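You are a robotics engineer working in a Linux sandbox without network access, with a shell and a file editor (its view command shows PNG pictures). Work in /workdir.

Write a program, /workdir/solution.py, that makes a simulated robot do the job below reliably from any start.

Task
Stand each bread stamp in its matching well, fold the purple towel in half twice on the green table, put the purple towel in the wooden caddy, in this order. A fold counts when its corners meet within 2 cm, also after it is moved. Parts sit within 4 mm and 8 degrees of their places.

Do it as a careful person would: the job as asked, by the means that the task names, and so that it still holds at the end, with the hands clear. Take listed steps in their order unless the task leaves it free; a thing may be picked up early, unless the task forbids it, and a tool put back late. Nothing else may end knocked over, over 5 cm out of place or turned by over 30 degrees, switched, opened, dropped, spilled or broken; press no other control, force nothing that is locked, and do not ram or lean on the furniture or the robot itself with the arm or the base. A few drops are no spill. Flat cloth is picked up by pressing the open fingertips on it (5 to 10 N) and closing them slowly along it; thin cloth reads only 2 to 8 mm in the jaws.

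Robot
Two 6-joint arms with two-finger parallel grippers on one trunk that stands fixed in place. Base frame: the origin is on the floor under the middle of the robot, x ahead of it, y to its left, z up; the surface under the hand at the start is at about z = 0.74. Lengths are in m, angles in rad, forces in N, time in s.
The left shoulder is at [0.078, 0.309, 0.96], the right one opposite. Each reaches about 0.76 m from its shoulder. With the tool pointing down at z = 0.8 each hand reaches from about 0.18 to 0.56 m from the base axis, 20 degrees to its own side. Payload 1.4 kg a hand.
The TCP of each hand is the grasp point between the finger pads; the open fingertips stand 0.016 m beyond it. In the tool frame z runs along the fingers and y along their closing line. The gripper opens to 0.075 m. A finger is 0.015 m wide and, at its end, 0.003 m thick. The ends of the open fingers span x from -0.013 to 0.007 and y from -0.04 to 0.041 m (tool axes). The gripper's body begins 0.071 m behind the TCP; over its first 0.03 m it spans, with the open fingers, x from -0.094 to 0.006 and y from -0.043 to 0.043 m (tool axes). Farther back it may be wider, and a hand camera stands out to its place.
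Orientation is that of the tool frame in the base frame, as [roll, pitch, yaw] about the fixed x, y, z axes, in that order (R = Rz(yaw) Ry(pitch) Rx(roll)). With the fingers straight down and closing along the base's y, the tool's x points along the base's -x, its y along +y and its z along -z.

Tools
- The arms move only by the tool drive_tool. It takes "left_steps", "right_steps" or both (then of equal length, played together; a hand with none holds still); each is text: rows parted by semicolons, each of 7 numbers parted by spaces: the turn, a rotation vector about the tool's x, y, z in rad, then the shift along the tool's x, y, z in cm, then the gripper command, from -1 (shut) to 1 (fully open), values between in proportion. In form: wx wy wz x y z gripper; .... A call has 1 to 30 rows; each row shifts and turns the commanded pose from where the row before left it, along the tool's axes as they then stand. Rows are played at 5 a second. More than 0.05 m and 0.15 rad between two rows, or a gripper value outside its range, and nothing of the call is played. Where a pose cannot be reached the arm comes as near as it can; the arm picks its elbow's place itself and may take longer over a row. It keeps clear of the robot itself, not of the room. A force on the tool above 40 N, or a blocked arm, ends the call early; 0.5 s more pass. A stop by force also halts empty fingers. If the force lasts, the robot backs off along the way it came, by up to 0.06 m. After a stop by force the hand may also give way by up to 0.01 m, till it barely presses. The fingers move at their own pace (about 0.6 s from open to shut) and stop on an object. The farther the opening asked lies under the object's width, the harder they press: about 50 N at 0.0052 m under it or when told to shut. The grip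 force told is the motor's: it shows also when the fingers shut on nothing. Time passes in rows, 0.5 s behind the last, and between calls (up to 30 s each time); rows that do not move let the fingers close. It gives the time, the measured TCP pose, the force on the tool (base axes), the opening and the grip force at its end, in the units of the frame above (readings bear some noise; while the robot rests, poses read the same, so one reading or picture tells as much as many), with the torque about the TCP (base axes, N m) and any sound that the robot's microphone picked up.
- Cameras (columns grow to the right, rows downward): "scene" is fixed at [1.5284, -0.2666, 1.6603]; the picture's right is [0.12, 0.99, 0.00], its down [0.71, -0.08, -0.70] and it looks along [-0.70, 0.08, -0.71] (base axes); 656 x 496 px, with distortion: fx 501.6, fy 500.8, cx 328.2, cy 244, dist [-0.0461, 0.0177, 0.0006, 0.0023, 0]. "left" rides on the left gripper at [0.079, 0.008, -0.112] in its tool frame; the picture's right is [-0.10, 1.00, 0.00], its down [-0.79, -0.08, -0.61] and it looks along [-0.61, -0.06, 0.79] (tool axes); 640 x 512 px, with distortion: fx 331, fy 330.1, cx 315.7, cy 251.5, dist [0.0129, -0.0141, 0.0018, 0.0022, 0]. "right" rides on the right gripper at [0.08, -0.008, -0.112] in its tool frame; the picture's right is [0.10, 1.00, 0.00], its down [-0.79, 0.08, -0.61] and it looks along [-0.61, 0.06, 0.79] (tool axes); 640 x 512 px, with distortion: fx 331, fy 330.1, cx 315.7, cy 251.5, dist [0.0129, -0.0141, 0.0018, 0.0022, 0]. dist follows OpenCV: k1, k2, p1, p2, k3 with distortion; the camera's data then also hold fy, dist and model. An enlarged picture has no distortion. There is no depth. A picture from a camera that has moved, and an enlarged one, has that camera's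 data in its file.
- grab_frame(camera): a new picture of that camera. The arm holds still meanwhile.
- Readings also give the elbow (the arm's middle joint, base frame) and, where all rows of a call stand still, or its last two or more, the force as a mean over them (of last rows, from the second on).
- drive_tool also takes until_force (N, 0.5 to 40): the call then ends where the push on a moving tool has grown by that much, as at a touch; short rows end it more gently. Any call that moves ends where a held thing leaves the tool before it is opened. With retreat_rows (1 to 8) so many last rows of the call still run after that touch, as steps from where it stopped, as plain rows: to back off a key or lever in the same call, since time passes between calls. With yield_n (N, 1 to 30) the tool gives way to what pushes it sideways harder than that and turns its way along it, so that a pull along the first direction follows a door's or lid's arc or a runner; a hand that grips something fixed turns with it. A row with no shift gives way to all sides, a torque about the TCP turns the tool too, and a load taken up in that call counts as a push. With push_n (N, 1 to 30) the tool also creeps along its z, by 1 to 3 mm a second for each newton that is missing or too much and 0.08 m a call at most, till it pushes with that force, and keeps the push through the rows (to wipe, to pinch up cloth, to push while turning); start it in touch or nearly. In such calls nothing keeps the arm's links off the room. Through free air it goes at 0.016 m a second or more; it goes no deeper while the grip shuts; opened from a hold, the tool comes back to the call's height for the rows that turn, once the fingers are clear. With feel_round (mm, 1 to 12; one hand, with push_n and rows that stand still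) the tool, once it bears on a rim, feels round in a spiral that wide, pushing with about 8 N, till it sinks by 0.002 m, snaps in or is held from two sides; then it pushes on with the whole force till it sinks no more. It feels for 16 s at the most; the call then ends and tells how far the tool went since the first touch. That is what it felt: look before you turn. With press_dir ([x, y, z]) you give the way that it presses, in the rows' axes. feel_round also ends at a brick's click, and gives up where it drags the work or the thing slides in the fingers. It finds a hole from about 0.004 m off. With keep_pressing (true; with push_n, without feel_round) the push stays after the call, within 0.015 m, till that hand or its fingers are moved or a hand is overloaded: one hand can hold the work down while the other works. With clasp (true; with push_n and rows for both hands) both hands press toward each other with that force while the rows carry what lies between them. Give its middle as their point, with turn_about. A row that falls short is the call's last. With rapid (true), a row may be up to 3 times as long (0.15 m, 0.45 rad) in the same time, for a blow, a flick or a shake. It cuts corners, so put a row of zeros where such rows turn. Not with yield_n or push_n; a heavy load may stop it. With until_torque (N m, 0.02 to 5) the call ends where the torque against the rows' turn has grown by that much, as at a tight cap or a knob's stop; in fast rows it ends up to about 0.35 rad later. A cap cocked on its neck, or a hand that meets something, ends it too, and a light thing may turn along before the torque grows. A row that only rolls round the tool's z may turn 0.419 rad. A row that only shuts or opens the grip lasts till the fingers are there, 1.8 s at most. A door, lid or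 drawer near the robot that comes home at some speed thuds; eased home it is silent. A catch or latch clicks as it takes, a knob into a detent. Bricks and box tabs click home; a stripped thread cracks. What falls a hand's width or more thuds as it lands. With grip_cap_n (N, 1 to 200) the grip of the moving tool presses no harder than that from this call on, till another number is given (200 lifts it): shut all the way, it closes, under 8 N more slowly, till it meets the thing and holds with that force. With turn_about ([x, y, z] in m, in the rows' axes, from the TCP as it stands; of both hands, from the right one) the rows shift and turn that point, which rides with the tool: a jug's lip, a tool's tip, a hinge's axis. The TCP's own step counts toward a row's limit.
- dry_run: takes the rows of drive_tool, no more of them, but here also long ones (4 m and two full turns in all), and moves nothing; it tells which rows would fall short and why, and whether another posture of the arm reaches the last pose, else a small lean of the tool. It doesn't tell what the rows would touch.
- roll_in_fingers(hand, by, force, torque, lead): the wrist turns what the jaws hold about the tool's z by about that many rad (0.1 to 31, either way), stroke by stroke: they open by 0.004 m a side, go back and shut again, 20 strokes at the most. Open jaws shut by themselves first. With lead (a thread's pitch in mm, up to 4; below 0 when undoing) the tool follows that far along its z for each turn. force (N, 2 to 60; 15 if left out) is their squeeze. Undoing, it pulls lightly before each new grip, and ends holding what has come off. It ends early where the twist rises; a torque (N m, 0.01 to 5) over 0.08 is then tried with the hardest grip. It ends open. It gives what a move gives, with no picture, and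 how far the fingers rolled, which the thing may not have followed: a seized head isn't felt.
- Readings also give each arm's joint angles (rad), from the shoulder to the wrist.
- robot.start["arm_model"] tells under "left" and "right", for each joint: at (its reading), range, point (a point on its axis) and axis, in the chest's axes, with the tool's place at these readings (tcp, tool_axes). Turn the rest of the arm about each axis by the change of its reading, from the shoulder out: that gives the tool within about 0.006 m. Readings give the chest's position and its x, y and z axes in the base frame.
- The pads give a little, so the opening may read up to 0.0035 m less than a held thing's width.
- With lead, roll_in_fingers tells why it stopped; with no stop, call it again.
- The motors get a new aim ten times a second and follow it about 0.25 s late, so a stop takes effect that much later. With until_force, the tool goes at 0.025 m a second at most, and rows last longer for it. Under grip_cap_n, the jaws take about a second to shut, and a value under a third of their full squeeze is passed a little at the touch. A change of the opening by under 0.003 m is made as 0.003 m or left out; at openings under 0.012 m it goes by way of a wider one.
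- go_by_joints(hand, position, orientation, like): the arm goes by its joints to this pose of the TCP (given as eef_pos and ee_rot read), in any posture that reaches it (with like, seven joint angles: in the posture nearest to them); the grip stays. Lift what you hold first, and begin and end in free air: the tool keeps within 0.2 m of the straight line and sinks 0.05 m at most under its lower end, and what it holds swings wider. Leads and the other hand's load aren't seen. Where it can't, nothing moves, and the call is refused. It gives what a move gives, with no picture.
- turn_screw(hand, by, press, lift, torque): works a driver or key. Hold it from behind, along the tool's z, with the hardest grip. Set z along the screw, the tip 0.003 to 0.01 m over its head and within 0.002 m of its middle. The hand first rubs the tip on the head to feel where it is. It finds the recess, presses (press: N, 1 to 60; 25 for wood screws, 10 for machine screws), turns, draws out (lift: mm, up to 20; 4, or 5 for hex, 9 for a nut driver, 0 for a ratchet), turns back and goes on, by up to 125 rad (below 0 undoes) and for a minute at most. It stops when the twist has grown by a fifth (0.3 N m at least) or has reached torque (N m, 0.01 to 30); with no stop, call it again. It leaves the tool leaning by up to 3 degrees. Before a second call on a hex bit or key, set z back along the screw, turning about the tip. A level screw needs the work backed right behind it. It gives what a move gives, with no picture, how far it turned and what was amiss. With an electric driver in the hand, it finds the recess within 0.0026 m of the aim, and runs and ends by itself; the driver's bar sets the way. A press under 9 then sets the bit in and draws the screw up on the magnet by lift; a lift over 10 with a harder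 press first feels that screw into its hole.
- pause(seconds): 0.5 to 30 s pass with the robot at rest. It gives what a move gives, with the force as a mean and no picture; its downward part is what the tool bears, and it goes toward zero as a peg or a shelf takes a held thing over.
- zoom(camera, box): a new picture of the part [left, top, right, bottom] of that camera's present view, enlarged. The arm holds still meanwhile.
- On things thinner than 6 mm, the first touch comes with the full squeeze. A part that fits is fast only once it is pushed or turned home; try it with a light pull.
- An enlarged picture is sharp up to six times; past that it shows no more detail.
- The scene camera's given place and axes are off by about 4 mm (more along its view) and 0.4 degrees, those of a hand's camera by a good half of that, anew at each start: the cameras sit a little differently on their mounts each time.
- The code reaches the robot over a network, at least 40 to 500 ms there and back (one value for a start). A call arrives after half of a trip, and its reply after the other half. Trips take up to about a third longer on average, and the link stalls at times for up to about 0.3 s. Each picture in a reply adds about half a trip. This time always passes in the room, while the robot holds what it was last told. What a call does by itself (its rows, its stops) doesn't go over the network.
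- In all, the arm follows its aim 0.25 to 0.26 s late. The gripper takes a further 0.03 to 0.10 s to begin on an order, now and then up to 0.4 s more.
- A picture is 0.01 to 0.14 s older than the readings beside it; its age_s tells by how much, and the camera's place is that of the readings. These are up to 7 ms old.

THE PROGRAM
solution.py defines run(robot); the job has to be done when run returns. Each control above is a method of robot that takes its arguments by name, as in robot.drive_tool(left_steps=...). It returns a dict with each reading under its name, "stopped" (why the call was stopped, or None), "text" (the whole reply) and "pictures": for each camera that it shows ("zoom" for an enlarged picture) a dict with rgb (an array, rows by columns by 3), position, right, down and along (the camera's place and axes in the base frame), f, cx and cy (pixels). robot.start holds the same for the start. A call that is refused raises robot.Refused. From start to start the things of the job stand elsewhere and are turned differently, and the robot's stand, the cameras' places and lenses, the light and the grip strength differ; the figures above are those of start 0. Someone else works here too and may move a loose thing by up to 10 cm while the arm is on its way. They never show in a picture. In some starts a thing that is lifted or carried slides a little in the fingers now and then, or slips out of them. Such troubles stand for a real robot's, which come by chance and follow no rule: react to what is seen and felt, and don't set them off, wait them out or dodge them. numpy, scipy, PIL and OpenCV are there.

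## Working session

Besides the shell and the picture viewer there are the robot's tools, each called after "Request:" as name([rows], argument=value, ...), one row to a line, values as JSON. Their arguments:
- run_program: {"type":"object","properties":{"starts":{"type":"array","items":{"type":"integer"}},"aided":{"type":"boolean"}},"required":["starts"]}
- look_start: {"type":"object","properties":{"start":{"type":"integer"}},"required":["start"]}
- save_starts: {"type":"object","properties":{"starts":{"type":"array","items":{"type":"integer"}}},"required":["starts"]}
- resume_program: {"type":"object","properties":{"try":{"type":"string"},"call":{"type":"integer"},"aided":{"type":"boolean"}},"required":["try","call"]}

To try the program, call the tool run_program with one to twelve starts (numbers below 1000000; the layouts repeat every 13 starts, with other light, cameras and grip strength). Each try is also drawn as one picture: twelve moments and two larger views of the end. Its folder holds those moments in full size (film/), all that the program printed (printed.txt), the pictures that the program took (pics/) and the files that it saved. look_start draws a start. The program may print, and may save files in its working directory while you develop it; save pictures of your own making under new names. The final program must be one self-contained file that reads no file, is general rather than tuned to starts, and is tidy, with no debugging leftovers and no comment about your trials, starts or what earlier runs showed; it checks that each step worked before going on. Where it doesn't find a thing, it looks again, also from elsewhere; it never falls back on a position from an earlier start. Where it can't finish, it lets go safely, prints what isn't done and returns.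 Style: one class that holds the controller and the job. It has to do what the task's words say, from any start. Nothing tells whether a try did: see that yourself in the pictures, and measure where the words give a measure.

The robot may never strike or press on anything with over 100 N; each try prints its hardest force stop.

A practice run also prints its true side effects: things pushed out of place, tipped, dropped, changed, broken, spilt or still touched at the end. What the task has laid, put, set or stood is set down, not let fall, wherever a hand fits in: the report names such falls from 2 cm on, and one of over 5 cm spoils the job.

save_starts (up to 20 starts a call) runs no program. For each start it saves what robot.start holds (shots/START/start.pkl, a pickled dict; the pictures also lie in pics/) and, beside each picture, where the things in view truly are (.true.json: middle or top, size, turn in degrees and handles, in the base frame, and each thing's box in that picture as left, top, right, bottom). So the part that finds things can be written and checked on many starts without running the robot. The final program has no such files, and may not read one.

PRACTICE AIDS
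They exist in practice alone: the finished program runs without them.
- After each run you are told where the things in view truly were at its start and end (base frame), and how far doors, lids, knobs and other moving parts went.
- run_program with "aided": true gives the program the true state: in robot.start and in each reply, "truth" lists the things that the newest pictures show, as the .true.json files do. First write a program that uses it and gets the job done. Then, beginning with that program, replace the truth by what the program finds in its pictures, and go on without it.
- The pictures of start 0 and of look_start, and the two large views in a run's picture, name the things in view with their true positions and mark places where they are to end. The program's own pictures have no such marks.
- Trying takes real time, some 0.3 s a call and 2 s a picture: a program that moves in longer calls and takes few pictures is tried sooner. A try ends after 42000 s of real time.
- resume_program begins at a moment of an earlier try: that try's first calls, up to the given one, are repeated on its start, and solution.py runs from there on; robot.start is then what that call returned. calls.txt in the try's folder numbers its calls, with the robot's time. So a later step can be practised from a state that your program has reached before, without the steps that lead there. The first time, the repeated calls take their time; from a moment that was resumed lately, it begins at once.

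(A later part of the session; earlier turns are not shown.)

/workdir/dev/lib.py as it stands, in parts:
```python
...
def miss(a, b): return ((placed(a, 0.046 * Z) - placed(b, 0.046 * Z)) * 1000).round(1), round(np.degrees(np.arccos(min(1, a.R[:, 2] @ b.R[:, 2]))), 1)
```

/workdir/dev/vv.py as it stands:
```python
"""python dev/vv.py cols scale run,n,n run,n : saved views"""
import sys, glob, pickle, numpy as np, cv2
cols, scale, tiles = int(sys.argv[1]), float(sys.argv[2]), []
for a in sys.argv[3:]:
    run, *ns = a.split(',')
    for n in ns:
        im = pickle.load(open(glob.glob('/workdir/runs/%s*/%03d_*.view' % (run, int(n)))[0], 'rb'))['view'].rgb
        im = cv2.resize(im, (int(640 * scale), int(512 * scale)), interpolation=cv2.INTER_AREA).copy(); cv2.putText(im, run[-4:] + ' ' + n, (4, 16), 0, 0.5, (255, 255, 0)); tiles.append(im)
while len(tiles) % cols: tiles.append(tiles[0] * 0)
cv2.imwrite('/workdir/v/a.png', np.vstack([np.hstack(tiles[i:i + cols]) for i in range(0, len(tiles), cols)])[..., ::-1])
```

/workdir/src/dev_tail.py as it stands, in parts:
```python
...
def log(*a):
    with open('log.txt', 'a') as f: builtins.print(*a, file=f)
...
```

```bash
cd /workdir; cat > src/u.sh <<'E'
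# compact log of the last N unaided runs
cd /workdir; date; for d in $(ls -dtr runs/* | tail -${1:-1}); do echo "== ${d#runs/} takes $(grep -c TAKE $d/log.txt) $(grep '^real' $d/log.txt | cut -c1-10) $(grep 'cant' $d/log.txt | grep -o 'now .*' | tr '\n' ' ' | cut -c1-150)"; grep 'up \[\|bite\|jut\|TEXT.*stopped' $d/log.txt | sed 's/  */ /g; s/ lean.*//; s/ note //; s/tail.*drawn/drawn/; s/miss.*angle/angle/; s/stops so far.*stopped/stopped/; s/; the comm.*//; s/ (the read.*//' | cut -c1-110 | head -14; grep -A30 Traceback $d/printed.txt | grep -v '\^\|~~' | cut -c1-160 | tail -3; done
E
sed -i "s/if any(x) and name == \"drive_tool\"/if any(l and not l.startswith('stops so far') for l in x) and name == \"drive_tool\"/" src/dev_tail.py
for s in 1047 1052; do grep -A3 'cant' runs/193_start$s/log.txt | grep -v 'PRINT\|slide\|routes\|^--' | sed 's/  */ /g' | cut -c1-140; done; grep -v 'TEXT [0-9]* stops so far: [0-9], the hardest at .. N *$\|routes' runs/193_start1049/log.txt | sed 's/  */ /g' | cut -c1-150 | head -62
```

```text
 note #177 cant 0 now [-0.0056 -0.0171]
 note #178 w [0.0021 0. ] grip [36.9 26.5]
 note #180 up [-0.0877 -0.0367 0.0318 0.0823] w 0.0021 lean 0.0191 room 0.0906
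 note #208 cant -0.01 now [-0.0029 -0.0127]
 note #209 w [0.0021 0. ] grip [36.4 45.6]
 note #211 up [-0.0862 -0.0352 0.0303 0.081 0.1278] w 0.0021 lean 0.0337 room 0.1542
 note #239 cant 0.01 now [-0.0083 -0.0187]
 note #240 w [0.0021 0.0021] grip [35.9 36.5]
 note #242 up [-0.0842 -0.0327 -0.0055 0.0265 0.0763 0.1255] w 0.0021 lean 0.0329 room 0.1062
 note #243 up [-0.0867 -0.0367 0.023 0.0718 0.12 ] w 0.0021 lean 0.0106 room 0.3752
 note #149 cant 0 now [-0.0021 -0.0185]
 note #150 w [0.002 0. ] grip [50.4 38.8]
 note #152 up [-0.0875 -0.0367 -0.0005 0.0295 0.0795 0.128 ] w 0.002 lean 0.3064 room 0.1462
 note #182 cant -0.01 now [ 0.0007 -0.0139]
 note #183 w [0.002 0. ] grip [49.9 34.9]
 note #185 up [-0.0867 -0.0342 -0.0005 0.029 0.0808 0.128 ] w 0.002 lean 0.3376 room 0.1252
 note #214 cant 0.01 now [-0.0095 -0.0174]
 note #215 w [0.002 0.002] grip [50.6 49.7]
 note #217 up [-0.085 -0.035 -0.0012 0.0275 0.077 0.1265] w 0.002 lean 0.3514 room 0.1269
 note #218 up [-0.085 -0.0355 0.0235 0.0715 0.1198] w 0.002 lean 0.0461 room 0.1379
===== calibrate 0 t 0.0 real 0
 note #20 caddy_share 0.6316 moved [ 0.0001 -0. 0. ] shift [0 0] score 0.7738999724388123
CAL [0.5243 0.19 0.74 ] 0.008851164674740992 [ 0.3173 -0.5296 0.74 ] chi 0.73
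===== stand_stamps 21 t 39.0 real 129
 note #23 caddy_share 0.8887 moved [-0.0002 -0.0001 0. ] shift [ 0 -2] score 0.7998999953269958
 note #25 caddy 0.936 count 687 values [ 0.009 -0.0014 0.0007 -0.0005 0.0011 0.0008]
 note #25 kind 0 score 0.7791 seated 0.0 off [-0.0009 0.0015 0.0022]
 note #25 kind 4 score 0.8097 seated 0.0 off [0.0068 0.0019 0.0001]
 note #25 kind 3 score 0.4492 seated 0.0 off [-0.0014 -0.0019 0.0013]
 note #25 kind 2 score 0.7239 seated 0.0 off [-0.0031 -0.0012 -0.0021]
 note #25 kind 1 score 1.1298 seated 0.0 off [ 0.0016 -0.0015 -0.0028]
TAKE #25 2 cost 0.01 0.066 az 28 tilt 19
 note #27 seen 0.8925 count 83 shift [ 0.0001 0.0056 -0.0015] way [ 0.0019 -0.0049 1. ] novel 1.4869999885559082
 note #32 held 0.6377 first 0.6377 count 88
 TEXT 33 stopped in row 17 (left hand): the held thing left the tool; the commanded pose is now the measured one
PRINT Looking again: a hand was stopped: stopped in row 17 (left hand): the held thing left the tool; the commanded pose is now the measured one.
 note #36 caddy_share 0.8453 moved [-0.0001 -0. 0. ] shift [ 0 -2] score 0.7337999939918518
 note #38 caddy 0.8686 count 641 values [ 0.0092 -0.0008 0.0006 -0.0007 0.0011 0.0008]
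 note #38 kind 0 score 0.7971 seated 0.0 off [-0.0011 0.002 0.0037]
 note #38 kind 4 score 0.8308 seated 0.0 off [0.0061 0.0014 0.0016]
 note #38 kind 3 score 0.4119 seated 0.0 off [-0.001 -0.0015 0.0019]
 note #38 kind 2 score 0.2879 seated 0.0042 off [-0.0022 0.0006 -0.0013]
 note #38 kind 1 score 1.3773 seated 0.0165 off [ 0.0037 -0.0032 -0.0011]
 note #40 caddy 0.7274 count 587 values [-0.0093 -0.0006 -0.0013 -0.0023 -0.0002 -0.0015]
 note #40 kind 2 score 0.3419 seated 0.0097 off [-0.0011 -0.0039 0.0023]
TAKE #40 3 cost 0.24 0.066 az 2 tilt 36
 note #42 seen 0.9737 count 111 shift [ 0.0025 -0.002 -0.0006] way [-0.001 -0.0012 1. ] novel 1.3538000583648682
 note #49 held 0.6335 first 0.6335 count 102
 note #51 held 0.5097 first 0.5097 count 79
 note #51 caddy 0.9002 count 406 values [ 0.0135 0.0033 0.0053 -0.0003 0.0013 0.0009]
 note #51 fix [ 0.0058 -0.0013 -0.0066] spin [ 0.01 -0.0193 -0.007 ]
 note #55 over [ 0.0001 0.0007 -0.001 ]
 note #57 caddy 0.9215 count 411 values [ 0.0126 0.0035 0.0058 -0.0002 0.0017 0.0005]
 note #57 left 0.8378 count 93 values [-0.0016 -0.0011 0. 0.0113 -0.018 0.0001] well [-0.0007 -0.0005 0. ]
TAKE #57 1 cost 0.01 0.066 az -68 tilt 19
 note #59 seen 0.7419 count 69 shift [-0.0006 0.0027 -0.0009] way [0.0025 0.0018 1. ] novel 1.0312000513076782
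 note #64 held 0.7857 first 0.7857 count 99
 note #66 held 0.7214 first 0.7214 count 101
 note #66 caddy 0.7073 count 650 values [-0.0061 0.0027 -0.0005 0.001 0.0015 -0.0001]
 note #66 fix [-0.0013 -0.0009 -0.0162] spin [ 0.0072 0.0182 -0.0023]
 note #71 over [-0.0046 -0.0023 0.0292]
 note #73 held 0.7862 first 0.7862 count 114
 note #73 caddy 0.6854 count 634 values [-0.0075 0.0056 -0.0017 -0.0002 0.0022 0.0013]
 note #73 fix [ 0.003 0.0025 -0.012 ] spin [ 0.0465 0.0103 -0.0157]
 note #78 over [-0.0038 -0.0042 0.0227]
 note #80 held 0.7162 first 0.7162 count 106
 note #80 caddy 0.6733 count 606 values [-0.0121 0.0037 0.0036 0.0001 -0.0005 0.0026]
 note #80 fix [ 0.0007 0.0057 -0.0127] spin [ 0.0333 -0.0478 -0.0092]
 TEXT 85 stops so far: 1, the hardest at 42 N stopped in row 5 (left hand): the force on the tool passed its limit at 42 N (the readings are from afte
PRINT Looking again: a hand was stopped: stopped in row 5 (left hand): the force on the tool passed its limit at 42 N (the readings are from after the
 note #86 held 0.7091 first 0.7091 count 117
 note #88 held 0.6792 first 0.6792 count 108
 note #88 fix [-0.0053 -0.0046 -0.0032] spin [ 0.0159 0.0171 -0.0093]
 note #92 over [ 0.001 -0.0003 -0.0008]
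 note #94 left 0.8308 count 108 values [-0.001 -0.0009 0. 0.0121 0.0239 -0.0003] well [-0.0886 0.2043 -0.0087]
 note #97 caddy_share 0.8568 moved [ 0.0006 -0.0001 0. ] shift [0 0] score 0.7333999872207642
 note #99 caddy 0.8204 count 594 values [ 0.0075 0.0047 0.0028 -0.0004 0.0008 0.0003]
 note #99 kind 0 score 0.9546 seated 0.0 off [ 0.0017 -0.0011 0.0049]
 note #99 kind 4 score 0.4494 seated 0.0 off [0.0063 0.0027 0. ]
 note #99 kind 3 score 0.8102 seated 0.8381 off [ 0.0011 0.0003 -0.0014]
 note #99 kind 2 score 0.2357 seated 0.007 off [-0.0059 -0.0002 0.0001]
 note #99 kind 1 score 1.5261 seated 0.0044 off [ 0.0025 -0.0023 0.0006]
```

```bash
cd /workdir; cat src/c_b_stamps.py
```

```text
    # ---- handling the stamps

    def follow_caddy(self, scene):
        """Follows the caddy, and the stamps in it, to where a view from the scene camera shows it; returns how far that is."""
        old, moved, seated = self.caddy, Record(**vars(self.caddy)), self.seated()
        shift, score = best_shift(scene, moved, 60, seated)
        if score > 1.2 * best_shift(scene, moved, 2, seated)[1]:
            moved.t = on_level(scene, project(scene, moved.t) + shift, TABLE_Z)
        fit = align_flat([scene], moved, others=seated)
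        self.note(caddy_share=fit.share, moved=moved.t - self.caddy.t, shift=shift, score=score)
        if fit.share < 0.35:
            self.find_caddy()
        elif np.linalg.norm(moved.t - old.t) > 0.002:
            self.caddy = moved
        self.stamps.update({stamp.kind: self.in_its_well(stamp.kind) for stamp in seated})
        return np.linalg.norm(self.caddy.t - old.t)

    def in_its_well(self, kind):
        return stamp_body(kind, np.eye(3), self.well(kind))

    def seated(self):
        return [stamp for stamp in self.stamps.values() if self.in_well(stamp)]

    def within_search(self, points):
        """Whether these points lie over the part of the table where a stamp can be."""
        x, y, _ = np.moveaxis(points - self.table_corner, -1, 0)
        return (x > 0) & (x < 0.62) & (y > TABLE_LENGTH - 0.7) & (y < TABLE_LENGTH)

    def survey(self):
        """Finds the caddy, the board and every stamp; while one is missing, it looks from more sides and at what may be it."""
        self.park(LEFT)
        views = [self.scene_view(placed(self.caddy, np.array([0.04, 0.17, 0.03])), 0.78)]
        self.follow_caddy(views[0])
        self.board = board_body(*find_rectangle(views[0], (BOARD, WHITE, WOOD), (0.16, 0.04), TABLE_Z + 0.01, [self.caddy]))
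        align_flat(views, self.board, others=[self.caddy])
        seated, self.stamps, doubtful = self.seated(), {}, []
        for beside, swerve, least in ((0.15, 1.2, 0.3), (0.15, -0.6, 0.3), (0.3, 0.4, 0.25), (0.05, 1.2, 0.2), (0.2, 0, 0.13)):
            point = max(doubtful, key=lambda stamp: stamp.score).t if doubtful else placed(self.caddy, beside * Y)
            with suppress(Trouble):
                views.append(self.look_at(LEFT, flat(point) + 0.03 * Z, 0.36, 0.4, swerve=swerve))
                self.fix_view(views[-1], seated)
            doubtful = self.pick_out(views, least)
            if len(self.stamps) == len(WELLS):
                break

    def pick_out(self, views, least):
        """Notes the missing stamps that the views show in their wells, or elsewhere with this score; returns the doubtful finds."""
        for view in views:
            view.chance[:WOOD] *= self.within_search(on_level(view, np.indices(view.image.shape[1::-1], float).T, TABLE_Z + 0.03))
        doubtful = []
        for kind in (RED, BLUE, GREEN, WHITE, YELLOW):
            if kind not in self.stamps:
                at_home, others = self.in_its_well(kind), [*self.bodies(), beyond_body(self.table_corner)]
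                score, stamp = score_stamp(views, at_home, others, (3, 2)), find_stamp(views, kind, others, self.within_search)
                self.note(kind=kind, score=stamp.score, seated=score, off=at_home.t - self.well(kind))
                if score > max(0.09, 0.4 * stamp.score) and self.in_well(at_home):
                    self.stamps[kind] = self.in_its_well(kind)
                elif stamp.score > least:
                    let_rest(views, stamp, others)
                    self.stamps[kind] = stamp
                elif stamp.score > 0.06:
                    doubtful.append(stamp)
        return doubtful

    def fix_view(self, view, others=()):
        """Corrects the camera of a hand's picture by the caddy; returns whether that is seen well enough."""
        axes, origin = view.R, view.t
        fit = align_camera(view, self.caddy, 12, (0.015, 0.003), others)
        self.note(caddy=fit.share, count=fit.count, values=fit.values)
        if fit.share < 0.4 or fit.count < 100:
            view.R, view.t = axes, origin
        return view.t is not origin

    def go(self, *steps, pace=0.035):
        self.lead({LEFT: steps}, pace)

    def settle(self, step, back, within):
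        """Brings the tool to a step from a little way back, till it truly rests there.

        The soft joints stop short by their friction, but alike each time that they come the same way.
        """
        for tries in range(4):
            self.go(step._replace(position=step.position + back, rows=2), step, pace=0.015)
            (position, axes), goal = self.pose(LEFT), self.goal[LEFT]
            miss = (position - goal.position) * [1, 1, 0.4]
            if tries > 1 and np.linalg.norm(miss) > 0.01:
                raise Trouble("something is in the left hand's way")
            if tries == 3 or np.linalg.norm(miss) + 0.05 * np.linalg.norm(turn_between(axes, goal.axes)) < within:
                return
            self.trim[LEFT] = self.trim[LEFT] + (0.9 - 0.15 * tries) * (self.joints(LEFT, *goal[:2]) - self.joints(LEFT, position, axes)).clip(-0.04, 0.04)

    def raised(self, step, rise, hand=LEFT):
        """The step moved up, and toward the shoulder as far as the arm's reach asks for."""
        inward = unit(flat(shoulder(hand)) - flat(step.position))
        positions = step.position + rise * (Z + np.arange(0, 2, 0.1)[:, None] * inward)
        return step._replace(position=positions[(self.room(hand, positions, step.axes) > 0.02).argmax()])

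    def travel(self, hand, end):
        """Leads a hand, with the stamp that it may hold, to a step by the lowest way that keeps clear."""
        self.trim[hand], start = np.zeros(6), self.goal[hand]
        end = end._replace(opening=start.opening if end.opening is None else end.opening, push=0.0)
        bodies, routes = self.bodies(self.held and self.held.kind), []
        for top in min(start.position[2], end.position[2]) + np.arange(0.01, 0.2, 0.02):
            up, down = (self.raised(step, max(0, top - step.position[2]), hand) for step in (start, end))
            corners = [start, up, *self.sweep(hand, up, down), end]
            poses = [between(*pair, part) for pair in zip(corners, corners[1:]) for part in np.linspace(0, 1, 7)[1:]]
            positions, axes = np.array([pose.position for pose in poses]), np.array([pose.axes for pose in poses])
            gap = hand_gaps(positions, axes, end.opening if self.held is None else self.width(hand), bodies)
            if self.held:
                gap = np.minimum(gap, gaps(positions[:, None] + stamp_points(self.held) @ axes.transpose(0, 2, 1), bodies).min(1))
            away = np.minimum(*(np.linalg.norm(positions - step.position, axis=1) for step in (start, end)))
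            lack = (np.minimum(0.014, 0.3 * away) - gap).max() + 10 * max(0, -self.room(hand, positions, axes).min())
            routes.append((max(lack, 0) + 0.001 * top, corners))
            if lack <= 0:
                break
        self.note(routes=len(routes), lack=lack)
        self.lead({hand: min(routes, key=lambda route: route[0])[1][1:]}, 0.028 if self.held else 0.04)

    def see_held(self, view):
        """Notes how the stamp sits in the hand, if a picture shows that well enough; returns it as it hangs in the room."""
        pose, others, fits = self.pose(LEFT), self.bodies(self.held.kind), []
        for swing, slide in product((0, 0.2, -0.2, 0.45, -0.45), (0, 0.008, -0.008, 0.017)):
            stamp = carried(self.held, HAND, (pose[0], pose[1] @ turn(swing * Y)))
            stamp.t = stamp.t - slide * stamp.R[:, 2]
            fit = align_stamp([view], stamp, others, (10, 5, 3, 2), 0.002, 0.1)
            fits.append((fit.share * (fit.count > 25) - 0.1 * abs(swing) - 3 * abs(slide), stamp))
            if fits[0][0] > 0.4:
                break
        stamp = max([(0.2, carried(self.held, HAND, pose)), *fits], key=lambda fit: fit[0])[1]
        self.note(held=max(fit[0] for fit in fits), first=fits[0][0], count=fit.count)
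        if self.width(LEFT) < 0.012:
            raise Trouble(f"the {STAMP_NAMES[stamp.kind]} stamp has left the hand")
        self.held = carried(stamp, pose, HAND)
        return stamp

    def take(self, stamp, grasp):
        """Looks at a stamp from close by, grips it where it is now and lifts it."""
        step, others, failed = grasp.step, self.bodies(stamp.kind), self.failed_grasps[stamp.kind]
        failed.append(step.axes)
        self.travel(LEFT, step._replace(position=step.position + HOVER * backing(step.axes)))
        view, seen = self.hand_view(LEFT), stamp_body(stamp.kind, stamp.R, stamp.t)
        seen.t = seen.t + view.R[:, :2] @ best_shift(view, seen, 20, others)[0] / view.K[0, 0] * np.linalg.norm(seen.t - view.t)
        fit = align_stamp([view], seen, others, (6, 4, 2), 0.002, [0.01, 0.01, 0.05])
        self.note(seen=fit.share, count=fit.count, shift=seen.t - stamp.t, way=seen.R[:, 2], novel=novelty([view], seen, others))
        if fit.share < 0.35 / len(failed) or seen.R[:, 2] @ stamp.R[:, 2] < 0.97 or novelty([view], seen, others) < 0.1:
            raise Trouble(f"the {STAMP_NAMES[stamp.kind]} stamp is not where it was")
        self.stamps[stamp.kind] = seen
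        spin = turn(np.cross(stamp.R[:, 2], seen.R[:, 2]))
        position, axes = seen.t + spin @ (step.position - stamp.t), spin @ step.axes
        self.settle(Step(position + 0.012 * backing(axes), axes), 0.03 * backing(axes), 0.003)
        self.go(Step(position - 0.002 * Z))
        self.held = carried(seen, self.pose(LEFT), HAND)
        self.held.t[1] -= placed(self.held, grasp.along * Z)[1]
        self.go(Step(opening=0.0), Step(rows=1))
        if self.width(LEFT) < 0.012:
            self.held = None
            raise Trouble(f"the fingers missed the {STAMP_NAMES[stamp.kind]} stamp")
        self.trim[LEFT] = np.zeros(6)
        self.go(self.raised(self.goal[LEFT], 0.035), pace=0.018)
        failed.pop()

    def put(self, goals, upright, opening):
        """Carries the stamp over one of the goals, aims it there by the hand's picture and sets it down."""
        stamp = self.see_held(self.hand_view(LEFT)) if upright else carried(self.held, HAND, self.pose(LEFT))
        placings = self.placings(stamp, Step(*self.pose(LEFT), opening), goals, upright)
        if not placings:
            raise Trouble(f"the {STAMP_NAMES[stamp.kind]} stamp sits badly in the hand")
        step, goal, into_well = placings[0].step, placings[0].goal, covers(self.caddy, placings[0].goal)
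        rise = 0.023 if into_well else 0.008
        self.travel(LEFT, self.raised(step, rise + 0.012))
        for _ in range(5):
            position, axes = self.pose(LEFT)
            if upright:
                view, up = self.hand_view(LEFT), Z
                stamp = self.see_held(view)
                if into_well:
                    goal, up = self.see_well(view, stamp)
                spin = turn(np.cross(stamp.R[:, 2], up))
                step = Step(goal + spin @ (position - stamp.t), spin @ axes)
                self.note(fix=step.position + rise * Z - position, spin=turn_between(axes, step.axes))
            self.settle(step._replace(position=step.position + rise * Z), 0.02 * Z, 0.0013 if into_well else 0.004)
            if np.linalg.norm(turn_between(axes, step.axes)) < 0.12:
                self.go(Step(step.position + 0.004 * Z), Step(step.position - 0.004 * Z), pace=0.008)
                self.note(over=self.pose(LEFT)[0] - step.position)
                if self.pose(LEFT)[0][2] < step.position[2] + 0.007:
                    return self.release(opening)
                self.go(self.raised(step, rise + 0.015))
        raise Trouble(f"the {STAMP_NAMES[stamp.kind]} stamp does not go down at its place")

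    def see_well(self, view, stamp):
        """The bottom of a stamp's well and the way up from it, as seen from the hand that holds the stamp."""
        fixed = Record(**vars(view))
        if not self.fix_view(fixed, [stamp, *self.bodies(stamp.kind)[1:]]):
            raise Trouble("the caddy is not where it was")
        caddy = carried(self.caddy, (fixed.t, fixed.R), (view.t, view.R))
        return placed(caddy, WELLS[stamp.kind]), caddy.R[:, 2]

    def release(self, opening):
        """Lets go of the stamp, backs off and checks that it stays as it was set."""
        stamp, (position, axes) = carried(self.held, HAND, self.pose(LEFT)), self.goal[LEFT][:2]
        kind, into_well = stamp.kind, np.linalg.norm(stamp.t - self.well(stamp.kind)) < 0.015
        self.stamps[kind], self.held = self.in_its_well(kind) if into_well else stamp, None
        self.go(Step(opening=opening), Step(position + 0.03 * backing(axes)), Step(position + HOVER * backing(axes)), pace=0.018)
        view, stamp, others = self.hand_view(LEFT), Record(**vars(self.stamps[kind])), self.bodies(kind)
        if into_well:
            self.fix_view(view, self.bodies()[1:])
        fit = align_stamp([view], stamp, others, (10, 5, 3, 2), 0.002, 0.05)
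        self.note(left=fit.share, count=fit.count, values=fit.values, well=stamp.t - self.well(kind))
        if fit.share < 0.35 or into_well and not self.in_well(stamp):
            raise Trouble(f"the {STAMP_NAMES[kind]} stamp did not stay as it was set")
        if not into_well:
            let_rest([view], stamp, others)
            self.stamps[kind] = stamp

    def set_stamp_down(self):
        """Puts a stamp that the left hand may still hold on the table, if need be right where it is."""
        for upright in (True, False):
            if self.held and self.width(LEFT) > 0.012:
                with suppress(Trouble):
                    self.put(self.free_spots(self.held.kind), upright, 0.06)
        if self.held and self.width(LEFT) > 0.012:
            height = stamp_points(carried(self.held, HAND, self.pose(LEFT)))[:, 2].min() - TABLE_Z
            with suppress(Trouble):
                self.drive({LEFT: [Step(self.goal[LEFT].position - height * Z)]}, until_force=8)
        self.held = None

    def clear_hand(self, hand):
        """Opens a hand as far as it takes to let go, and lifts it clear."""
        self.trim[hand], step = np.zeros(6), self.goal[hand]
        steps = [Step(opening=max(step.opening, min(FULL_OPENING, self.width(hand) + 0.018)))]
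        if step.position[2] < TABLE_Z + 0.12:
            step = self.raised(step._replace(position=step.position - 0.025 * step.axes[:, 2], opening=None, push=0.0), 0.025, hand)
            steps += [step, self.raised(step, max(0, TABLE_Z + 0.19 - step.position[2]), hand)]
        with suppress(Trouble):
            self.drive({hand: steps}, 0.025)

    def stand_stamps(self):
        """Brings every stamp into its well, and looks at all of them again after a mishap and at the end."""
        for _ in range(4):
            try:
                self.survey()
                if len(self.seated()) == len(WELLS):
                    return self.park(LEFT)
                for _ in range(12):
                    waiting = [stamp for stamp in self.stamps.values() if not self.in_well(stamp)]
                    if waiting:
                        move = self.next_move(waiting)
                        self.take(move.stamp, move.grasp)
                        self.put(move.goals, move.upright, move.grasp.step.opening)
            except Trouble as trouble:
                print(f"Looking again: {trouble}.")
            self.set_stamp_down()
            self.clear_hand(LEFT)
        raise Trouble("not every stamp stands in its well")
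```

```bash
cd /workdir; for d in runs/187_*; do echo $d; grep '^RES' $d/log.txt | sed 's/  */ /g; s/| l.*| r/| r/' | cut -c5-90 | tr '\n' ';' | sed 's/ tip [-0-9.]*//g; s/| r \[[^]]*\]//g'; echo; done; grep 'TAKE\|PRINT\|over \[\|kind 2' runs/193_start1049/log.txt | sed 's/  */ /g' | cut -c1-75 | sed -n '16,75p' | tr '\n' ';' | cut -c1-3000; cd dev; python vv.py 4 0.6 193_start1049,32,36,38,40,66,80,97,99
```

```text
runs/187_start1017
level 0.025 [ 13. -14.];level -0.025 [-30. -49.];0.0 [ -9. -26.] [ -2. -19.]  [ 5. -5.];-0.012 [-10. -37.] [ -7. -26.]  [ 1. -5.];0.012 [ -2. -18.] [ 2. -15.]  [ 8. -6.];-0.024 [-23. -49.] [-16. -39.]  [-4. -3.];0.024 [ 6. -9.] [ 3. -14.]  [ 6. -6.];-0.036 [ -5. -74.] [ 2. -55.]  [-1. -0.];
runs/187_start1024
level 0.025 [ 6. -7.];level -0.025 [-17. -47.];0.0 [ -5. -32.] [ -3. -21.]  [-0. -7.];-0.012 [-13. -35.] [-11. -26.]  [-3. -6.];0.012 [ 0. -19.] [ 0. -15.]  [10. -6.];-0.024 [-26. -51.] [-15. -37.]  [-2. -5.];0.024 [ 4. -13.] [ 1. -9.]  [ 8. -8.];-0.036 [-35. -56.] [-30. -51.]  [-3. -5.];
runs/187_start1031
level 0.025 [10. -7.];level -0.025 [-18. -44.];0.0 [ -4. -30.] [ -2. -21.]  [ 4. -5.];-0.012 [-16. -31.] [-11. -23.]  [ 2. -6.];0.012 [ 0. -16.] [ 2. -16.]  [ 6. -7.];-0.024 [-28. -49.] [-18. -37.]  [-2. -5.];0.024 [10. -7.] [ 7. -11.]  [ 5. -5.];-0.036 [-34. -59.] [-30. -51.]  [-1. -3.];
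runs/187_start1036
level 0.025 [ 4. -10.];level -0.025 [ -8. -52.];0.0 [ -4. -33.] [ 3. -22.]  [ 0. -6.];-0.012 [ -9. -43.] [ -8. -24.]  [ 0. -50.];0.012 [ 2. -19.] [ -1. -17.]  [10. -8.];-0.024 [-18. -49.] [ -6. -36.]  [-3. -4.];0.024 [ 7. -6.] [ 6. -7.]  [8. 0.];-0.036 [-31. -64.] [-23. -50.]  [-4. -5.];
runs/187_start1038
level 0.025 [12. -7.];level -0.025 [-19. -47.];0.0 [ -5. -24.] [ -1. -21.]  [ 5. -6.];-0.012 [ -9. -37.] [ -9. -23.]  [ -2. -50.];0.012 [-4. 19.] [-3. 11.]  [3. 2.];-0.024 [-20. -0.] [-21. -8.]  [ 4. -9.];0.024 [-1. 62.] [-12. 43.]  [ 3. -42.];-0.036 [-29. 7.] [-25. -8.]  [ 2. -5.];
runs/187_start1039
level 0.025 [ 6. -4.];level -0.025 [-16. -48.];0.0 [ -3. -24.] [ -3. -18.]  [ 8. -50.];-0.012 [-11. -35.] [ -5. -28.]  [ 6. -49.];0.012 [ 0. -18.] [ -2. -22.]  [ 6. -50.];-0.024 [-24. -44.] [-20. -39.]  [-5. -6.];0.024 [ 5. -4.] [ 4. -11.]  [ 6. -44.];-0.036 [-33. -51.] [-25. -42.]  [-2. -4.];
PRINT Looking again: the large stamp is not where it was.; note #108 kind 2 score 0.1912 seated 0.0044 off [-0.0036 -0.0028 0.0003]; note #110 kind 2 score 0.3501 seated 0.0059 off [-0.0038 -0.0026 0.0013];TAKE #110 1 cost 0.01 0.066 az -28 tilt 19;PRINT Looking again: something is in the left hand's way.; note #131 over [ 0.0023 0.001 -0.001 ];PRINT Stopped: not every stamp stands in its well.; note #141 kind 2 score 0.3239 seated 0.0052 off [-0.0013 -0.0007 -0.0003];TAKE #141 1 cost 0.01 0.066 az 34 tilt 18;PRINT Looking again: something is in the left hand's way.; note #161 over [ 0.0025 0.0018 -0. ]; note #168 kind 2 score 0.2592 seated 0.0042 off [-0.0028 -0.0039 0.0011]; note #170 kind 2 score 0.3652 seated 0.0086 off [-0.002 -0.0043 -0.0005];TAKE #170 1 cost 0.01 0.066 az 51 tilt 19; note #185 over [0.0047 0.0053 0.0278];PRINT Looking again: a hand was stopped: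 stopped in row 5 (left hand): the ; note #200 over [-0.0001 0.0014 0.0008]; note #207 kind 2 score 0.2579 seated 0.0042 off [-0.0043 -0.0017 0.0029]; note #209 kind 2 score 0.3258 seated 0.0057 off [-0.0036 -0.0018 0.0028];TAKE #209 1 cost 0.01 0.066 az 63 tilt 19; note #224 over [ 0.002 -0.0037 0.0275];PRINT Looking again: a hand was stopped: stopped in row 5 (left hand): the ; note #237 over [0.0006 0.0009 0.0008]; note #244 kind 2 score 0.275 seated 0.0093 off [-0.0039 -0.0032 0.0001]; note #246 kind 2 score 0.1875 seated 0.0105 off [-0.0021 -0.0031 0.0007]; note #248 kind 2 score 0.3861 seated 0.0087 off [-0.003 -0.0006 -0.0013];TAKE #248 1 cost 0.01 0.066 az 62 tilt 19; note #263 over [0.0007 0.0022 0.0275];PRINT Looking again: a hand was stopped: stopped in row 5 (left hand): the ; note #276 over [-0.0009 -0.0012 -0.0002];PRINT Stopped: not every stamp stands in its well.; note #286 kind 2 score 0.111 seated 0.005 off [-0.0025 -0.0022 0.0003]; note #288 kind 2 score 0.3977 seated 0.005 off [-0.0017 -0.0019 0.0008];TAKE #288 1 cost 0.01 0.066 az 41 tilt 18; note #304 over [ 0.0025 -0.0003 0.0263];PRINT Looking again: a hand was stopped: stopped in row 5 (left hand): the ; note #317 over [ 0.0013 0.0006 -0.0004]; note #324 kind 2 score 0.2836 seated 0.004 off [-0.0056 -0.0007 0.0018]; note #326 kind 2 score 0.3407 seated 0.009 off [-0.0022 -0.0021 -0. ];TAKE #326 1 cost 0.01 0.066 az 57 tilt 19; note #341 over [ 0.0026 -0.0006 0.0272];PRINT Looking again: a hand was stopped: stopped in row 5 (left hand): the ; note #354 over [ 0.0012 -0.0016 -0.0008]; note #361 kind 2 score 0.1186 seated 0.0049 off [-0.0026 -0.0017 0.0021]; note #363 kind 2 score 0.3546 seated 0.0064 off [-0.0023 -0.002 0.0019];TAKE #363 1 cost 0.01 0.066 az 20 tilt 19; note #379 over [ 0.049 -0.031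 0.0208];PRINT Looking again: something is in the left hand's way.; note #390 over [ 0.0008 -0.0019 -0.0052]; note #397 kind 2 score 0.2203 seated 0.0027 off [-0.0005 -0.0025 0.0024]; note #399 kind 2 score 0.4433 seated 0.0047 off [-0.0017 -0.0019 0.002 ];TAKE #401 0 cost 0.01 0.066 az -13 tilt 19; note #416 over [ 0
```

View /workdir/v/a.png

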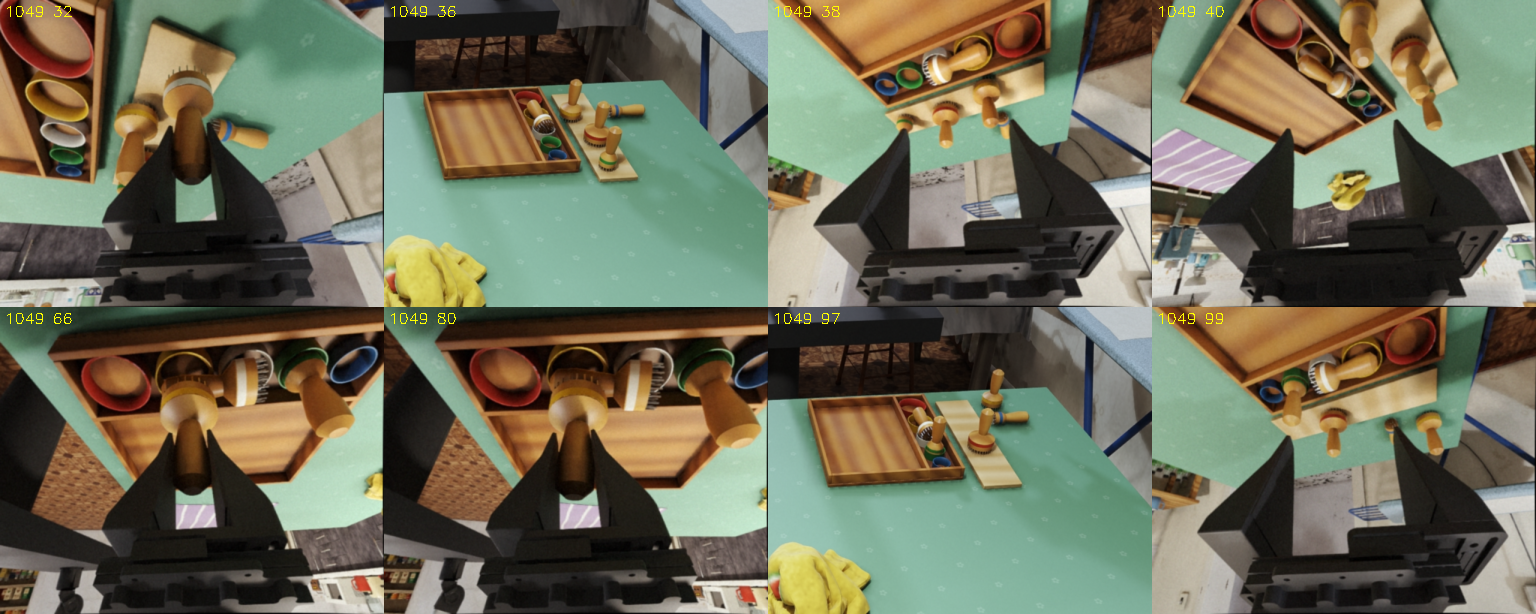

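```bash
cd /workdir; cat src/c_a_stamps.py src/a_stamps.py src/a_clear.py
```

```text
    # ---- planning the moves of the stamps

    def bodies(self, without=None):
        return [self.caddy, self.board] + [stamp for kind, stamp in self.stamps.items() if kind != without]

    def well(self, kind):
        return placed(self.caddy, WELLS[kind])

    def in_well(self, stamp):
        miss = stamp.t - self.well(stamp.kind)
        return np.hypot(*miss[:2]) < 0.008 and abs(miss[2]) < 0.008 and stamp.R[2, 2] > 0.985

    def pose_costs(self, positions, axes, opening, bodies):
        """How tight, in reach and in space, these poses of the left hand are, along with the ways to and from them."""
        shifts = 0 * Z, 0.03 * Z, 0.03 * backing(axes), HOVER * backing(axes)
        room, gap = np.min([self.room(LEFT, positions + shift, axes) for shift in shifts], 0), np.full(len(axes), 0.02)
        for shift in shifts:
            open_ = (room > 0.03) & (gap > 0.003)
            gap[open_] = np.minimum(gap[open_], hand_gaps((positions + shift)[open_], axes[open_], opening, bodies))
        wrists = positions - axes @ WRIST_TO_TCP
        jut = (wrists[:, 1] - self.table_corner[1] - TABLE_LENGTH) * (wrists[:, 2] < TABLE_Z + 0.185)  # furniture may stand beside the table
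        costs = 4 * (0.25 - room).clip(0) + 150 * (0.011 - gap).clip(0) + 30 * jut.clip(0)
        return np.where((room > 0.03) & (gap > 0.003) & (jut < 0.02), costs, np.inf)

    def grasps(self, stamp):
        """The ways to take a stamp, cheapest first: of each sort, tilt and side the best.

        A firm one suits to stand it up: the jaws lie square to it, and the hand's camera sees it from the side.
        """
        way, stands = stamp.R[:, 2], stamp.R[2, 2] > 0.7
        angles = np.array(list(product(np.radians(np.arange(-35, 65, 3)), np.arange(36) * np.pi / 18)))
        level_axes = np.array([tool_axes(heading(way) + azimuth, tilt) for tilt, azimuth in angles])
        sorts = [(0, 0.066, 0, 0, 0.048, True)]  # cost, place along the stamp and along the fingers, roll about the stamp, opening, firm
        if not stands:
            wide = min(FULL_OPENING, 2 * HEAD_RADIUS[stamp.kind] + 0.02)
            sorts += [(0.3, 0.052, 0, 0, 0.048, True), (0.3, 0.066, 0, 0, 0.07, False), (1, 0.018, 0, 0, wide, False)]
            sorts += [(cost, along, 0.007, roll, wide, False) for cost, along in ((2, 0.018), (4, 0.011)) for roll in (0, 0.4, -0.4)]
        floor, found = stamp.t[2] + lowest_point(stamp.kind, way), []
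        for cost, along, depth, roll, opening, firm in sorts:
            axes = (axes_along(way) if stands else turn(roll * way)) @ level_axes
            positions, skew = placed(stamp, along * Z) - axes @ [-0.003 + 0.7 * depth, 0, depth], abs(np.arcsin(axes[:, :, 1] @ way))
            lowest = floor + 0.002 - 0.016 * axes[:, 2, 2] + abs(axes[:, 2, :2]) @ [0.008, opening / 2]
            positions[:, 2] = np.maximum(positions[:, 2], lowest)
            some = np.flatnonzero((skew < 0.01) & (axes[:, :, 0] @ way < 0.05) if firm else skew < (0.9 if along > 0.03 else 0.4))
            slant = np.arccos(-axes[some, :, 2] @ way) if firm and not stands else angles[some, 0]
            costs = cost + 2 * skew[some] + 0.8 * abs(slant - 0.35) + self.pose_costs(positions[some], axes[some], opening, self.bodies())
            costs += sum(1.0 * ((axes[some] * failed).sum((1, 2)) > 2.9) for failed in self.failed_grasps[stamp.kind])
            groups = angles[some, 0] + 10 * (not stands) * (np.cos(angles[some, 1]) > 0)
            for group in set(groups[costs < np.inf]):
                best = np.where(groups == group, costs, np.inf).argmin()
                found.append(Record(cost=costs[best], step=Step(positions[some[best]], axes[some[best]], opening), firm=firm, along=along))
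        return sorted(found, key=lambda grasp: grasp.cost)

    def placings(self, stamp, step, goals, upright):
        """The cheapest ways to set a stamp, held as by this step, on one of the goals: standing, or else lying."""
        way = stamp.R[:, 2]
        wanted = Z if upright else resting_way(stamp.kind, heading(way))
        spins = np.array([turn(angle * Z) for angle in np.arange(-18, 18) * np.pi / 18] * len(goals))
        turns, goals = spins @ axes_along(wanted) @ axes_along(way).T, np.repeat(goals, 36, 0)
        origins = goals - 0.046 * turns @ way * [1, 1, 0] - lowest_point(stamp.kind, wanted) * Z
        positions, axes = origins + turns @ (step.position - stamp.t), turns @ step.axes
        costs = self.pose_costs(positions, axes, step.opening, self.bodies(stamp.kind))
        costs += 0.15 * abs(self.joints(LEFT, positions, axes) - self.joints(LEFT, *step[:2])).max(1)
        if not upright:  # it should lie well for a firm grasp
            firm_axes = spins @ tool_axes(heading(way), -0.5)
            costs += self.pose_costs(origins + 0.066 * turns @ way, firm_axes, 0.048, self.bodies(stamp.kind)).clip(0, 8)
        return [Record(cost=costs[i], step=Step(positions[i], axes[i], 0.0), goal=goals[i], stamp=stamp_body(stamp.kind, turns[i] @ stamp.R, origins[i]))
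                for i in np.argsort(costs)[:6] if costs[i] < np.inf]

    def free_spots(self, kind):
        """Places on the table, left of the caddy, with room for a stamp and the hand."""
        spots = table_grid(self.table_corner + [0.23, TABLE_LENGTH - 0.235, 0], (0.15, 0.15), 0.03, 0).reshape(-1, 3)
        rings = spots[:, None] + np.array([reach * level(angle) + height * Z for reach in (0, 0.025, 0.05) for angle in range(6) for height in (0.008, 0.02)])
        spots = spots[gaps(rings, self.bodies(kind)).min(1) > 0.006]
        return spots[np.argsort(abs(np.linalg.norm(spots - flat(shoulder(LEFT)), axis=1) - 0.42))[:12]]

    def standing_move(self, stamp, goals):
        """The cheapest move that stands a stamp on one of the goals, or None."""
        best = None
        for grasp in self.grasps(stamp):
            if grasp.firm and (best is None or grasp.cost < best.cost):
                for placing in self.placings(stamp, grasp.step, goals, True)[:1]:
                    if best is None or grasp.cost + placing.cost < best.cost:
                        best = Record(cost=grasp.cost + placing.cost, stamp=stamp, grasp=grasp, goals=placing.goal[None], upright=True)
        return best

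    def fetching_move(self, stamp, spots):
        """The move that lays a stamp where it can best be stood up, or None."""
        choices = [(grasp.cost + placing.cost, grasp) for grasp in self.grasps(stamp)[:8]
                   for placing in self.placings(stamp, grasp.step, spots, False)[:1]]
        cost, grasp = min(choices, key=lambda choice: choice[0], default=(None, None))
        return grasp and Record(cost=cost, stamp=stamp, grasp=grasp, goals=spots, upright=False)

    def move_for(self, stamp, stage):
        """A stamp's move into its well (stage 0), to stand on the table (1) or to lie within easy reach (2)."""
        goals = self.free_spots(stamp.kind) if stage else self.well(stamp.kind)[None]
        move = len(goals) and (self.fetching_move if stage == 2 else self.standing_move)(stamp, goals)
        if move:
            move.cost += 2 * stage - 0.15 * stamp.kind
        return move

    def next_move(self, stamps):
        """The best move among these stamps; the far wells come first, as nearer stamps would hide them."""
        moves = []
        for stage in range(3):
            if min([move.cost for move in moves], default=np.inf) > 2 * stage:
                moves += filter(None, [self.move_for(stamp, stage) for stamp in stamps if stage < 2 or stamp.R[2, 2] <= 0.7])
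        if not moves:
            raise Trouble("there is no way to take the " + " or the ".join(STAMP_NAMES[stamp.kind] for stamp in stamps) + " stamp")
        return min(moves, key=lambda move: move.cost)


# ---------------------------------------------------------------- finding the stamps

def axes_along(way):
    """The least turn that takes z to this direction."""
    normal = np.cross(Z, way)
    return turn(normal / (np.linalg.norm(normal) + 1e-12) * np.arccos(np.clip(way[2], -1, 1)))


def lowest_point(kind, ways):
    """How far above its origin a stamp ends downward, for these directions from its head to its handle."""
    radius, along = stamp_profile(kind).T
    return (along * ways[..., 2:] - radius * np.hypot(ways[..., :1], ways[..., 1:2])).min(-1)


def resting_way(kind, angle):
    """The direction from head to handle of a stamp that lies flat."""
    return unit(level(angle) - (HEAD_RADIUS[kind] - 0.0124) / 0.06 * Z)


def stamp_likeness(views, kind, origins, ways):
    """How well the views' colours suit a stamp at each of these origins and directions."""
    r, total = HEAD_RADIUS[kind], 0
    band = np.array([[0.022, r * np.sin(angle), r * np.cos(angle)] for angle in np.linspace(-1, 1, 5)])
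    wood = np.array([[0.031, 0, 0.6 * r], [0.045, 0, 0], [0.06, 0, 0], [0.075, 0.008, 0], [0.075, -0.008, 0], [0.087, 0, 0]])
    beside = np.array([[0.055, 0.017, 0], [0.055, -0.017, 0], [0.08, 0.018, 0], [0.08, -0.018, 0], [0.102, 0, 0],
                       [0.02, r + 0.005, 0], [0.02, -r - 0.005, 0]])
    for view in views:
        side = unit(np.cross(ways, view.t - origins))
        frames = np.stack([ways, side, np.cross(side, ways)], 1)
        banded, wooden, clear = (project(view, origins[:, None] + points @ frames) for points in (band, wood, beside))
        banded = (chance_at(view, kind, banded).mean(1) - 0.5 * chance_at(view, kind, np.hstack([wooden[:, 1:], clear])).mean(1)).clip(0)
        wooden = (chance_at(view, WOOD, wooden) + 0.5 * chance_at(view, YELLOW, wooden) - 0.3 * chance_at(view, BOARD, wooden)).clip(0, 1)
        end_on = (unit(view.t - origins) * ways).sum(1) ** 4
        total += (0.1 + banded) * wooden.mean(1) ** 2 * (1.3 - (1 - end_on) * chance_at(view, WOOD, clear).mean(1))
    return total


def novelty(views, stamp, others):
    """How much better a stamp explains the pixels that it covers than what is known to lie behind it; 0 for no better."""
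    wood, band = [], []
    for view in views:
        rim = project(view, stamp_points(stamp))
        pixels = np.array(list(product(*np.linspace(rim.min(0), rim.max(0), 22).T)))
        _, colour, owner = cast(view, pixels, [stamp, *others])
        shown = (owner == 0) & (pixels > 0).all(1) & (pixels < view.image.shape[1::-1]).all(1)
        pixels, banded = pixels[shown], colour[shown] == stamp.kind
        behind = cast(view, pixels, others)[1]
        wood += list((chance_at(view, WOOD, pixels) - chance_at(view, behind, pixels))[~banded & (behind >= 0)])
        band += list((chance_at(view, stamp.kind, pixels) * (behind != stamp.kind))[banded & (behind >= 0)])
    return max(0, 1.5 * sum(wood) / (len(wood) + 40) + 0.7 * sum(band) / (len(band) + 10))


def stamp_guesses(views, kind, others, allowed):
    """Likely poses of a stamp: its band is put on streaks of its colour, and its handle every way that it can rest."""
    ways = [Z] + [resting_way(kind, angle) for angle in np.arange(0, 6.2, 0.2)]
    ways = np.array(ways + [turn(tilt * level(angle)) @ Z for tilt in (0.35, 1.0, 1.3, 1.9) for angle in np.arange(0, 6.2, 0.4 / np.sin(tilt))])
    origins, guesses = [], []
    for view in views:
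        streak = (cv2.blur(view.chance[kind], (3, 3)) - 1.5 * cv2.blur(view.chance[kind], (25, 25)))[::2, ::2]
        pixels = 2.0 * np.argwhere(streak > 0.12)[np.argsort(-streak[streak > 0.12]), ::-1]
        pixels = pixels[allowed(on_level(view, pixels, TABLE_Z + 0.025))]
        _, colours, owners = zip(*(cast(view, pixels + step, others) for step in ([0, 0], [2, 0], [-2, 0], [0, 2], [0, -2])))
        pixels = pixels[(np.array(colours) != kind).all(0) & ~np.isin(owners[0], [i for i, body in enumerate(others) if not len(body.boxes)])][:300]
        sight = unit(rays(view, pixels))[:, None]
        front = 0.022 * ways + HEAD_RADIUS[kind] * unit(np.cross(ways, np.cross(ways, sight)))
        for floor in TABLE_Z + np.array([0, 0.01]):
            depth = (floor - lowest_point(kind, ways) + front[..., 2] - view.t[2]) / sight[..., 2]
            origins.append((view.t + depth[..., None] * sight - front).reshape(-1, 3))
    origins = np.vstack(origins)
    ways = np.tile(ways, (len(origins) // len(ways), 1))
    scores = stamp_likeness(views, kind, origins, ways) * allowed(origins + 0.01 * ways) * allowed(origins + 0.07 * ways) * np.where(ways[:, 2] == 1, 1.2, 1)
    least = max(0.015, 0.25 * scores.max(initial=0))
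    while len(guesses) < 40 and scores.max(initial=0) > least:
        origin, way = origins[scores.argmax()], ways[scores.argmax()]
        stamp = stamp_body(kind, axes_along(way), origin)
        guesses.append((scores.max() ** 0.5 * novelty(views, stamp, others) ** 2, stamp))
        scores *= (np.linalg.norm(origins - origin, axis=1) > 0.012) | (ways @ way < 0.95)
    return [stamp for score, stamp in sorted(guesses, key=lambda guess: -guess[0])[:5] if score]


def align_stamp(views, stamp, others, reaches, shift=0.004, spin=0.1):
    """Moves a stamp to where the views show it, as far as is likely for these spreads of its shift and its turn."""
    axes, middle = stamp.R, placed(stamp, 0.05 * Z)

    def put(values):
        stamp.R = turn(values[3:]) @ axes
        stamp.t = middle + values[:3] - 0.05 * stamp.R[:, 2]

    return align(views, stamp, put, np.zeros(6), np.r_[shift * np.ones(3), spin * np.ones(3)], reaches, others)


def let_rest(views, stamp, others):
    """Makes a stamp that nearly stands or lies flat do so exactly, on what is under it."""
    middle, way = placed(stamp, 0.05 * Z), stamp.R[:, 2]
    floor = TABLE_Z + max([body.boxes[0, 5] for body in others if len(body.boxes) and covers(body, stamp.t + 0.02 * way)], default=0)
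    for wanted in (Z, resting_way(stamp.kind, heading(way))):
        if wanted @ way > 0.993 and abs(stamp.t[2] + lowest_point(stamp.kind, way) - floor) < 0.007:
            stamp.R, stamp.t = axes_along(wanted), flat(middle - 0.05 * wanted) + (floor - TABLE_Z - lowest_point(stamp.kind, wanted)) * Z
            align_stamp(views, stamp, others, (5, 2), [0.005, 0.005, 1e-6], [1e-5, 1e-5, 0.1])


def score_stamp(views, stamp, others, reaches):
    """Fits a stamp to the views; returns how well its outline and its colours then suit them."""
    share = align_stamp(views, stamp, others, reaches).share
    return share ** 2 * stamp_likeness(views, stamp.kind, stamp.t[None], stamp.R[None, :, 2])[0] ** 0.5 * novelty(views, stamp, others)


def find_stamp(views, kind, others, allowed):
    """The stamp of this kind that suits the views best, with its score."""
    guesses = stamp_guesses(views, kind, others, allowed)
    for stamp in guesses:
        stamp.score = score_stamp(views, stamp, others, (6, 4, 2))
    return max(guesses, key=lambda stamp: stamp.score, default=Record(score=0))


# ---------------------------------------------------------------- keeping clear

def hand_points(opening):
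    """Points on the fingers, the gripper's body and the camera, in the tool's frame."""
    points = []
    for z, back, thickness in FINGER_SECTIONS:
        for x, y in product(np.linspace(back, 0.008, int((0.008 - back) / 0.013) + 2), opening / 2 + np.array([0, thickness])):
            points += [(x, y, z), (x, -y, z)]
    points += product(np.linspace(-0.094, 0.006, 8), np.linspace(-0.043, 0.043, 6), [-0.071])
    points += product((-0.094, 0.006), np.linspace(-0.043, 0.043, 6), [-0.087])
    points += product(np.linspace(-0.015, 0.07, 8), (-0.008, 0.008), [-0.117])
    points += [(x, y, z) for x, z in ((0.073, -0.12), (0.092, -0.107), (0.103, -0.124)) for y in (-0.02, -0.007, 0.007, 0.02)]
    return np.array(points)


def stamp_points(stamp):
    """Points on a stamp's surface."""
    rings = [[radius * level(angle) + along * Z for angle in np.arange(12) * np.pi / 6] for radius, along in stamp_profile(stamp.kind)]
    return placed(stamp, np.vstack([rings[i] for i in (1, 3, 6, 8, 10)]))


def gaps(points, bodies):
    """Roughly how far points stay from the table and from these bodies, up to 2 cm."""
    gap = np.minimum(points[..., 2] - TABLE_Z, 0.02)
    for body in bodies:
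        near = points[..., 2] < body.t[2] + (0.05 if len(body.boxes) else 0.115)
        local = (points[near] - body.t) @ body.R
        if len(body.boxes):
            found = np.maximum(body.boxes[:, :3] - local[:, None], local[:, None] - body.boxes[:, 3:6]).max(2).min(1)
        else:
            radius, along = stamp_profile(body.kind)[1:-1].T
            found = np.maximum(np.hypot(*local.T[:2]) - np.interp(local[:, 2], along, radius), abs(local[:, 2] - 0.046) - 0.046)
        gap[near] = np.minimum(gap[near], found)
    return gap


def hand_gaps(positions, axes, opening, bodies):
    """How far the hand stays from everything at each pose; its fingertips may come down to what a thing lies on."""
    points = hand_points(opening)
    return gaps(positions[:, None] + points @ axes.transpose(0, 2, 1) + 0.01 * (points[:, 2:] > -0.015) * Z, bodies).min(1)


def backing(axes):
    """The way along which the open fingers leave a stamp, and come to it."""
    return unit(Z - axes[..., 2])
```

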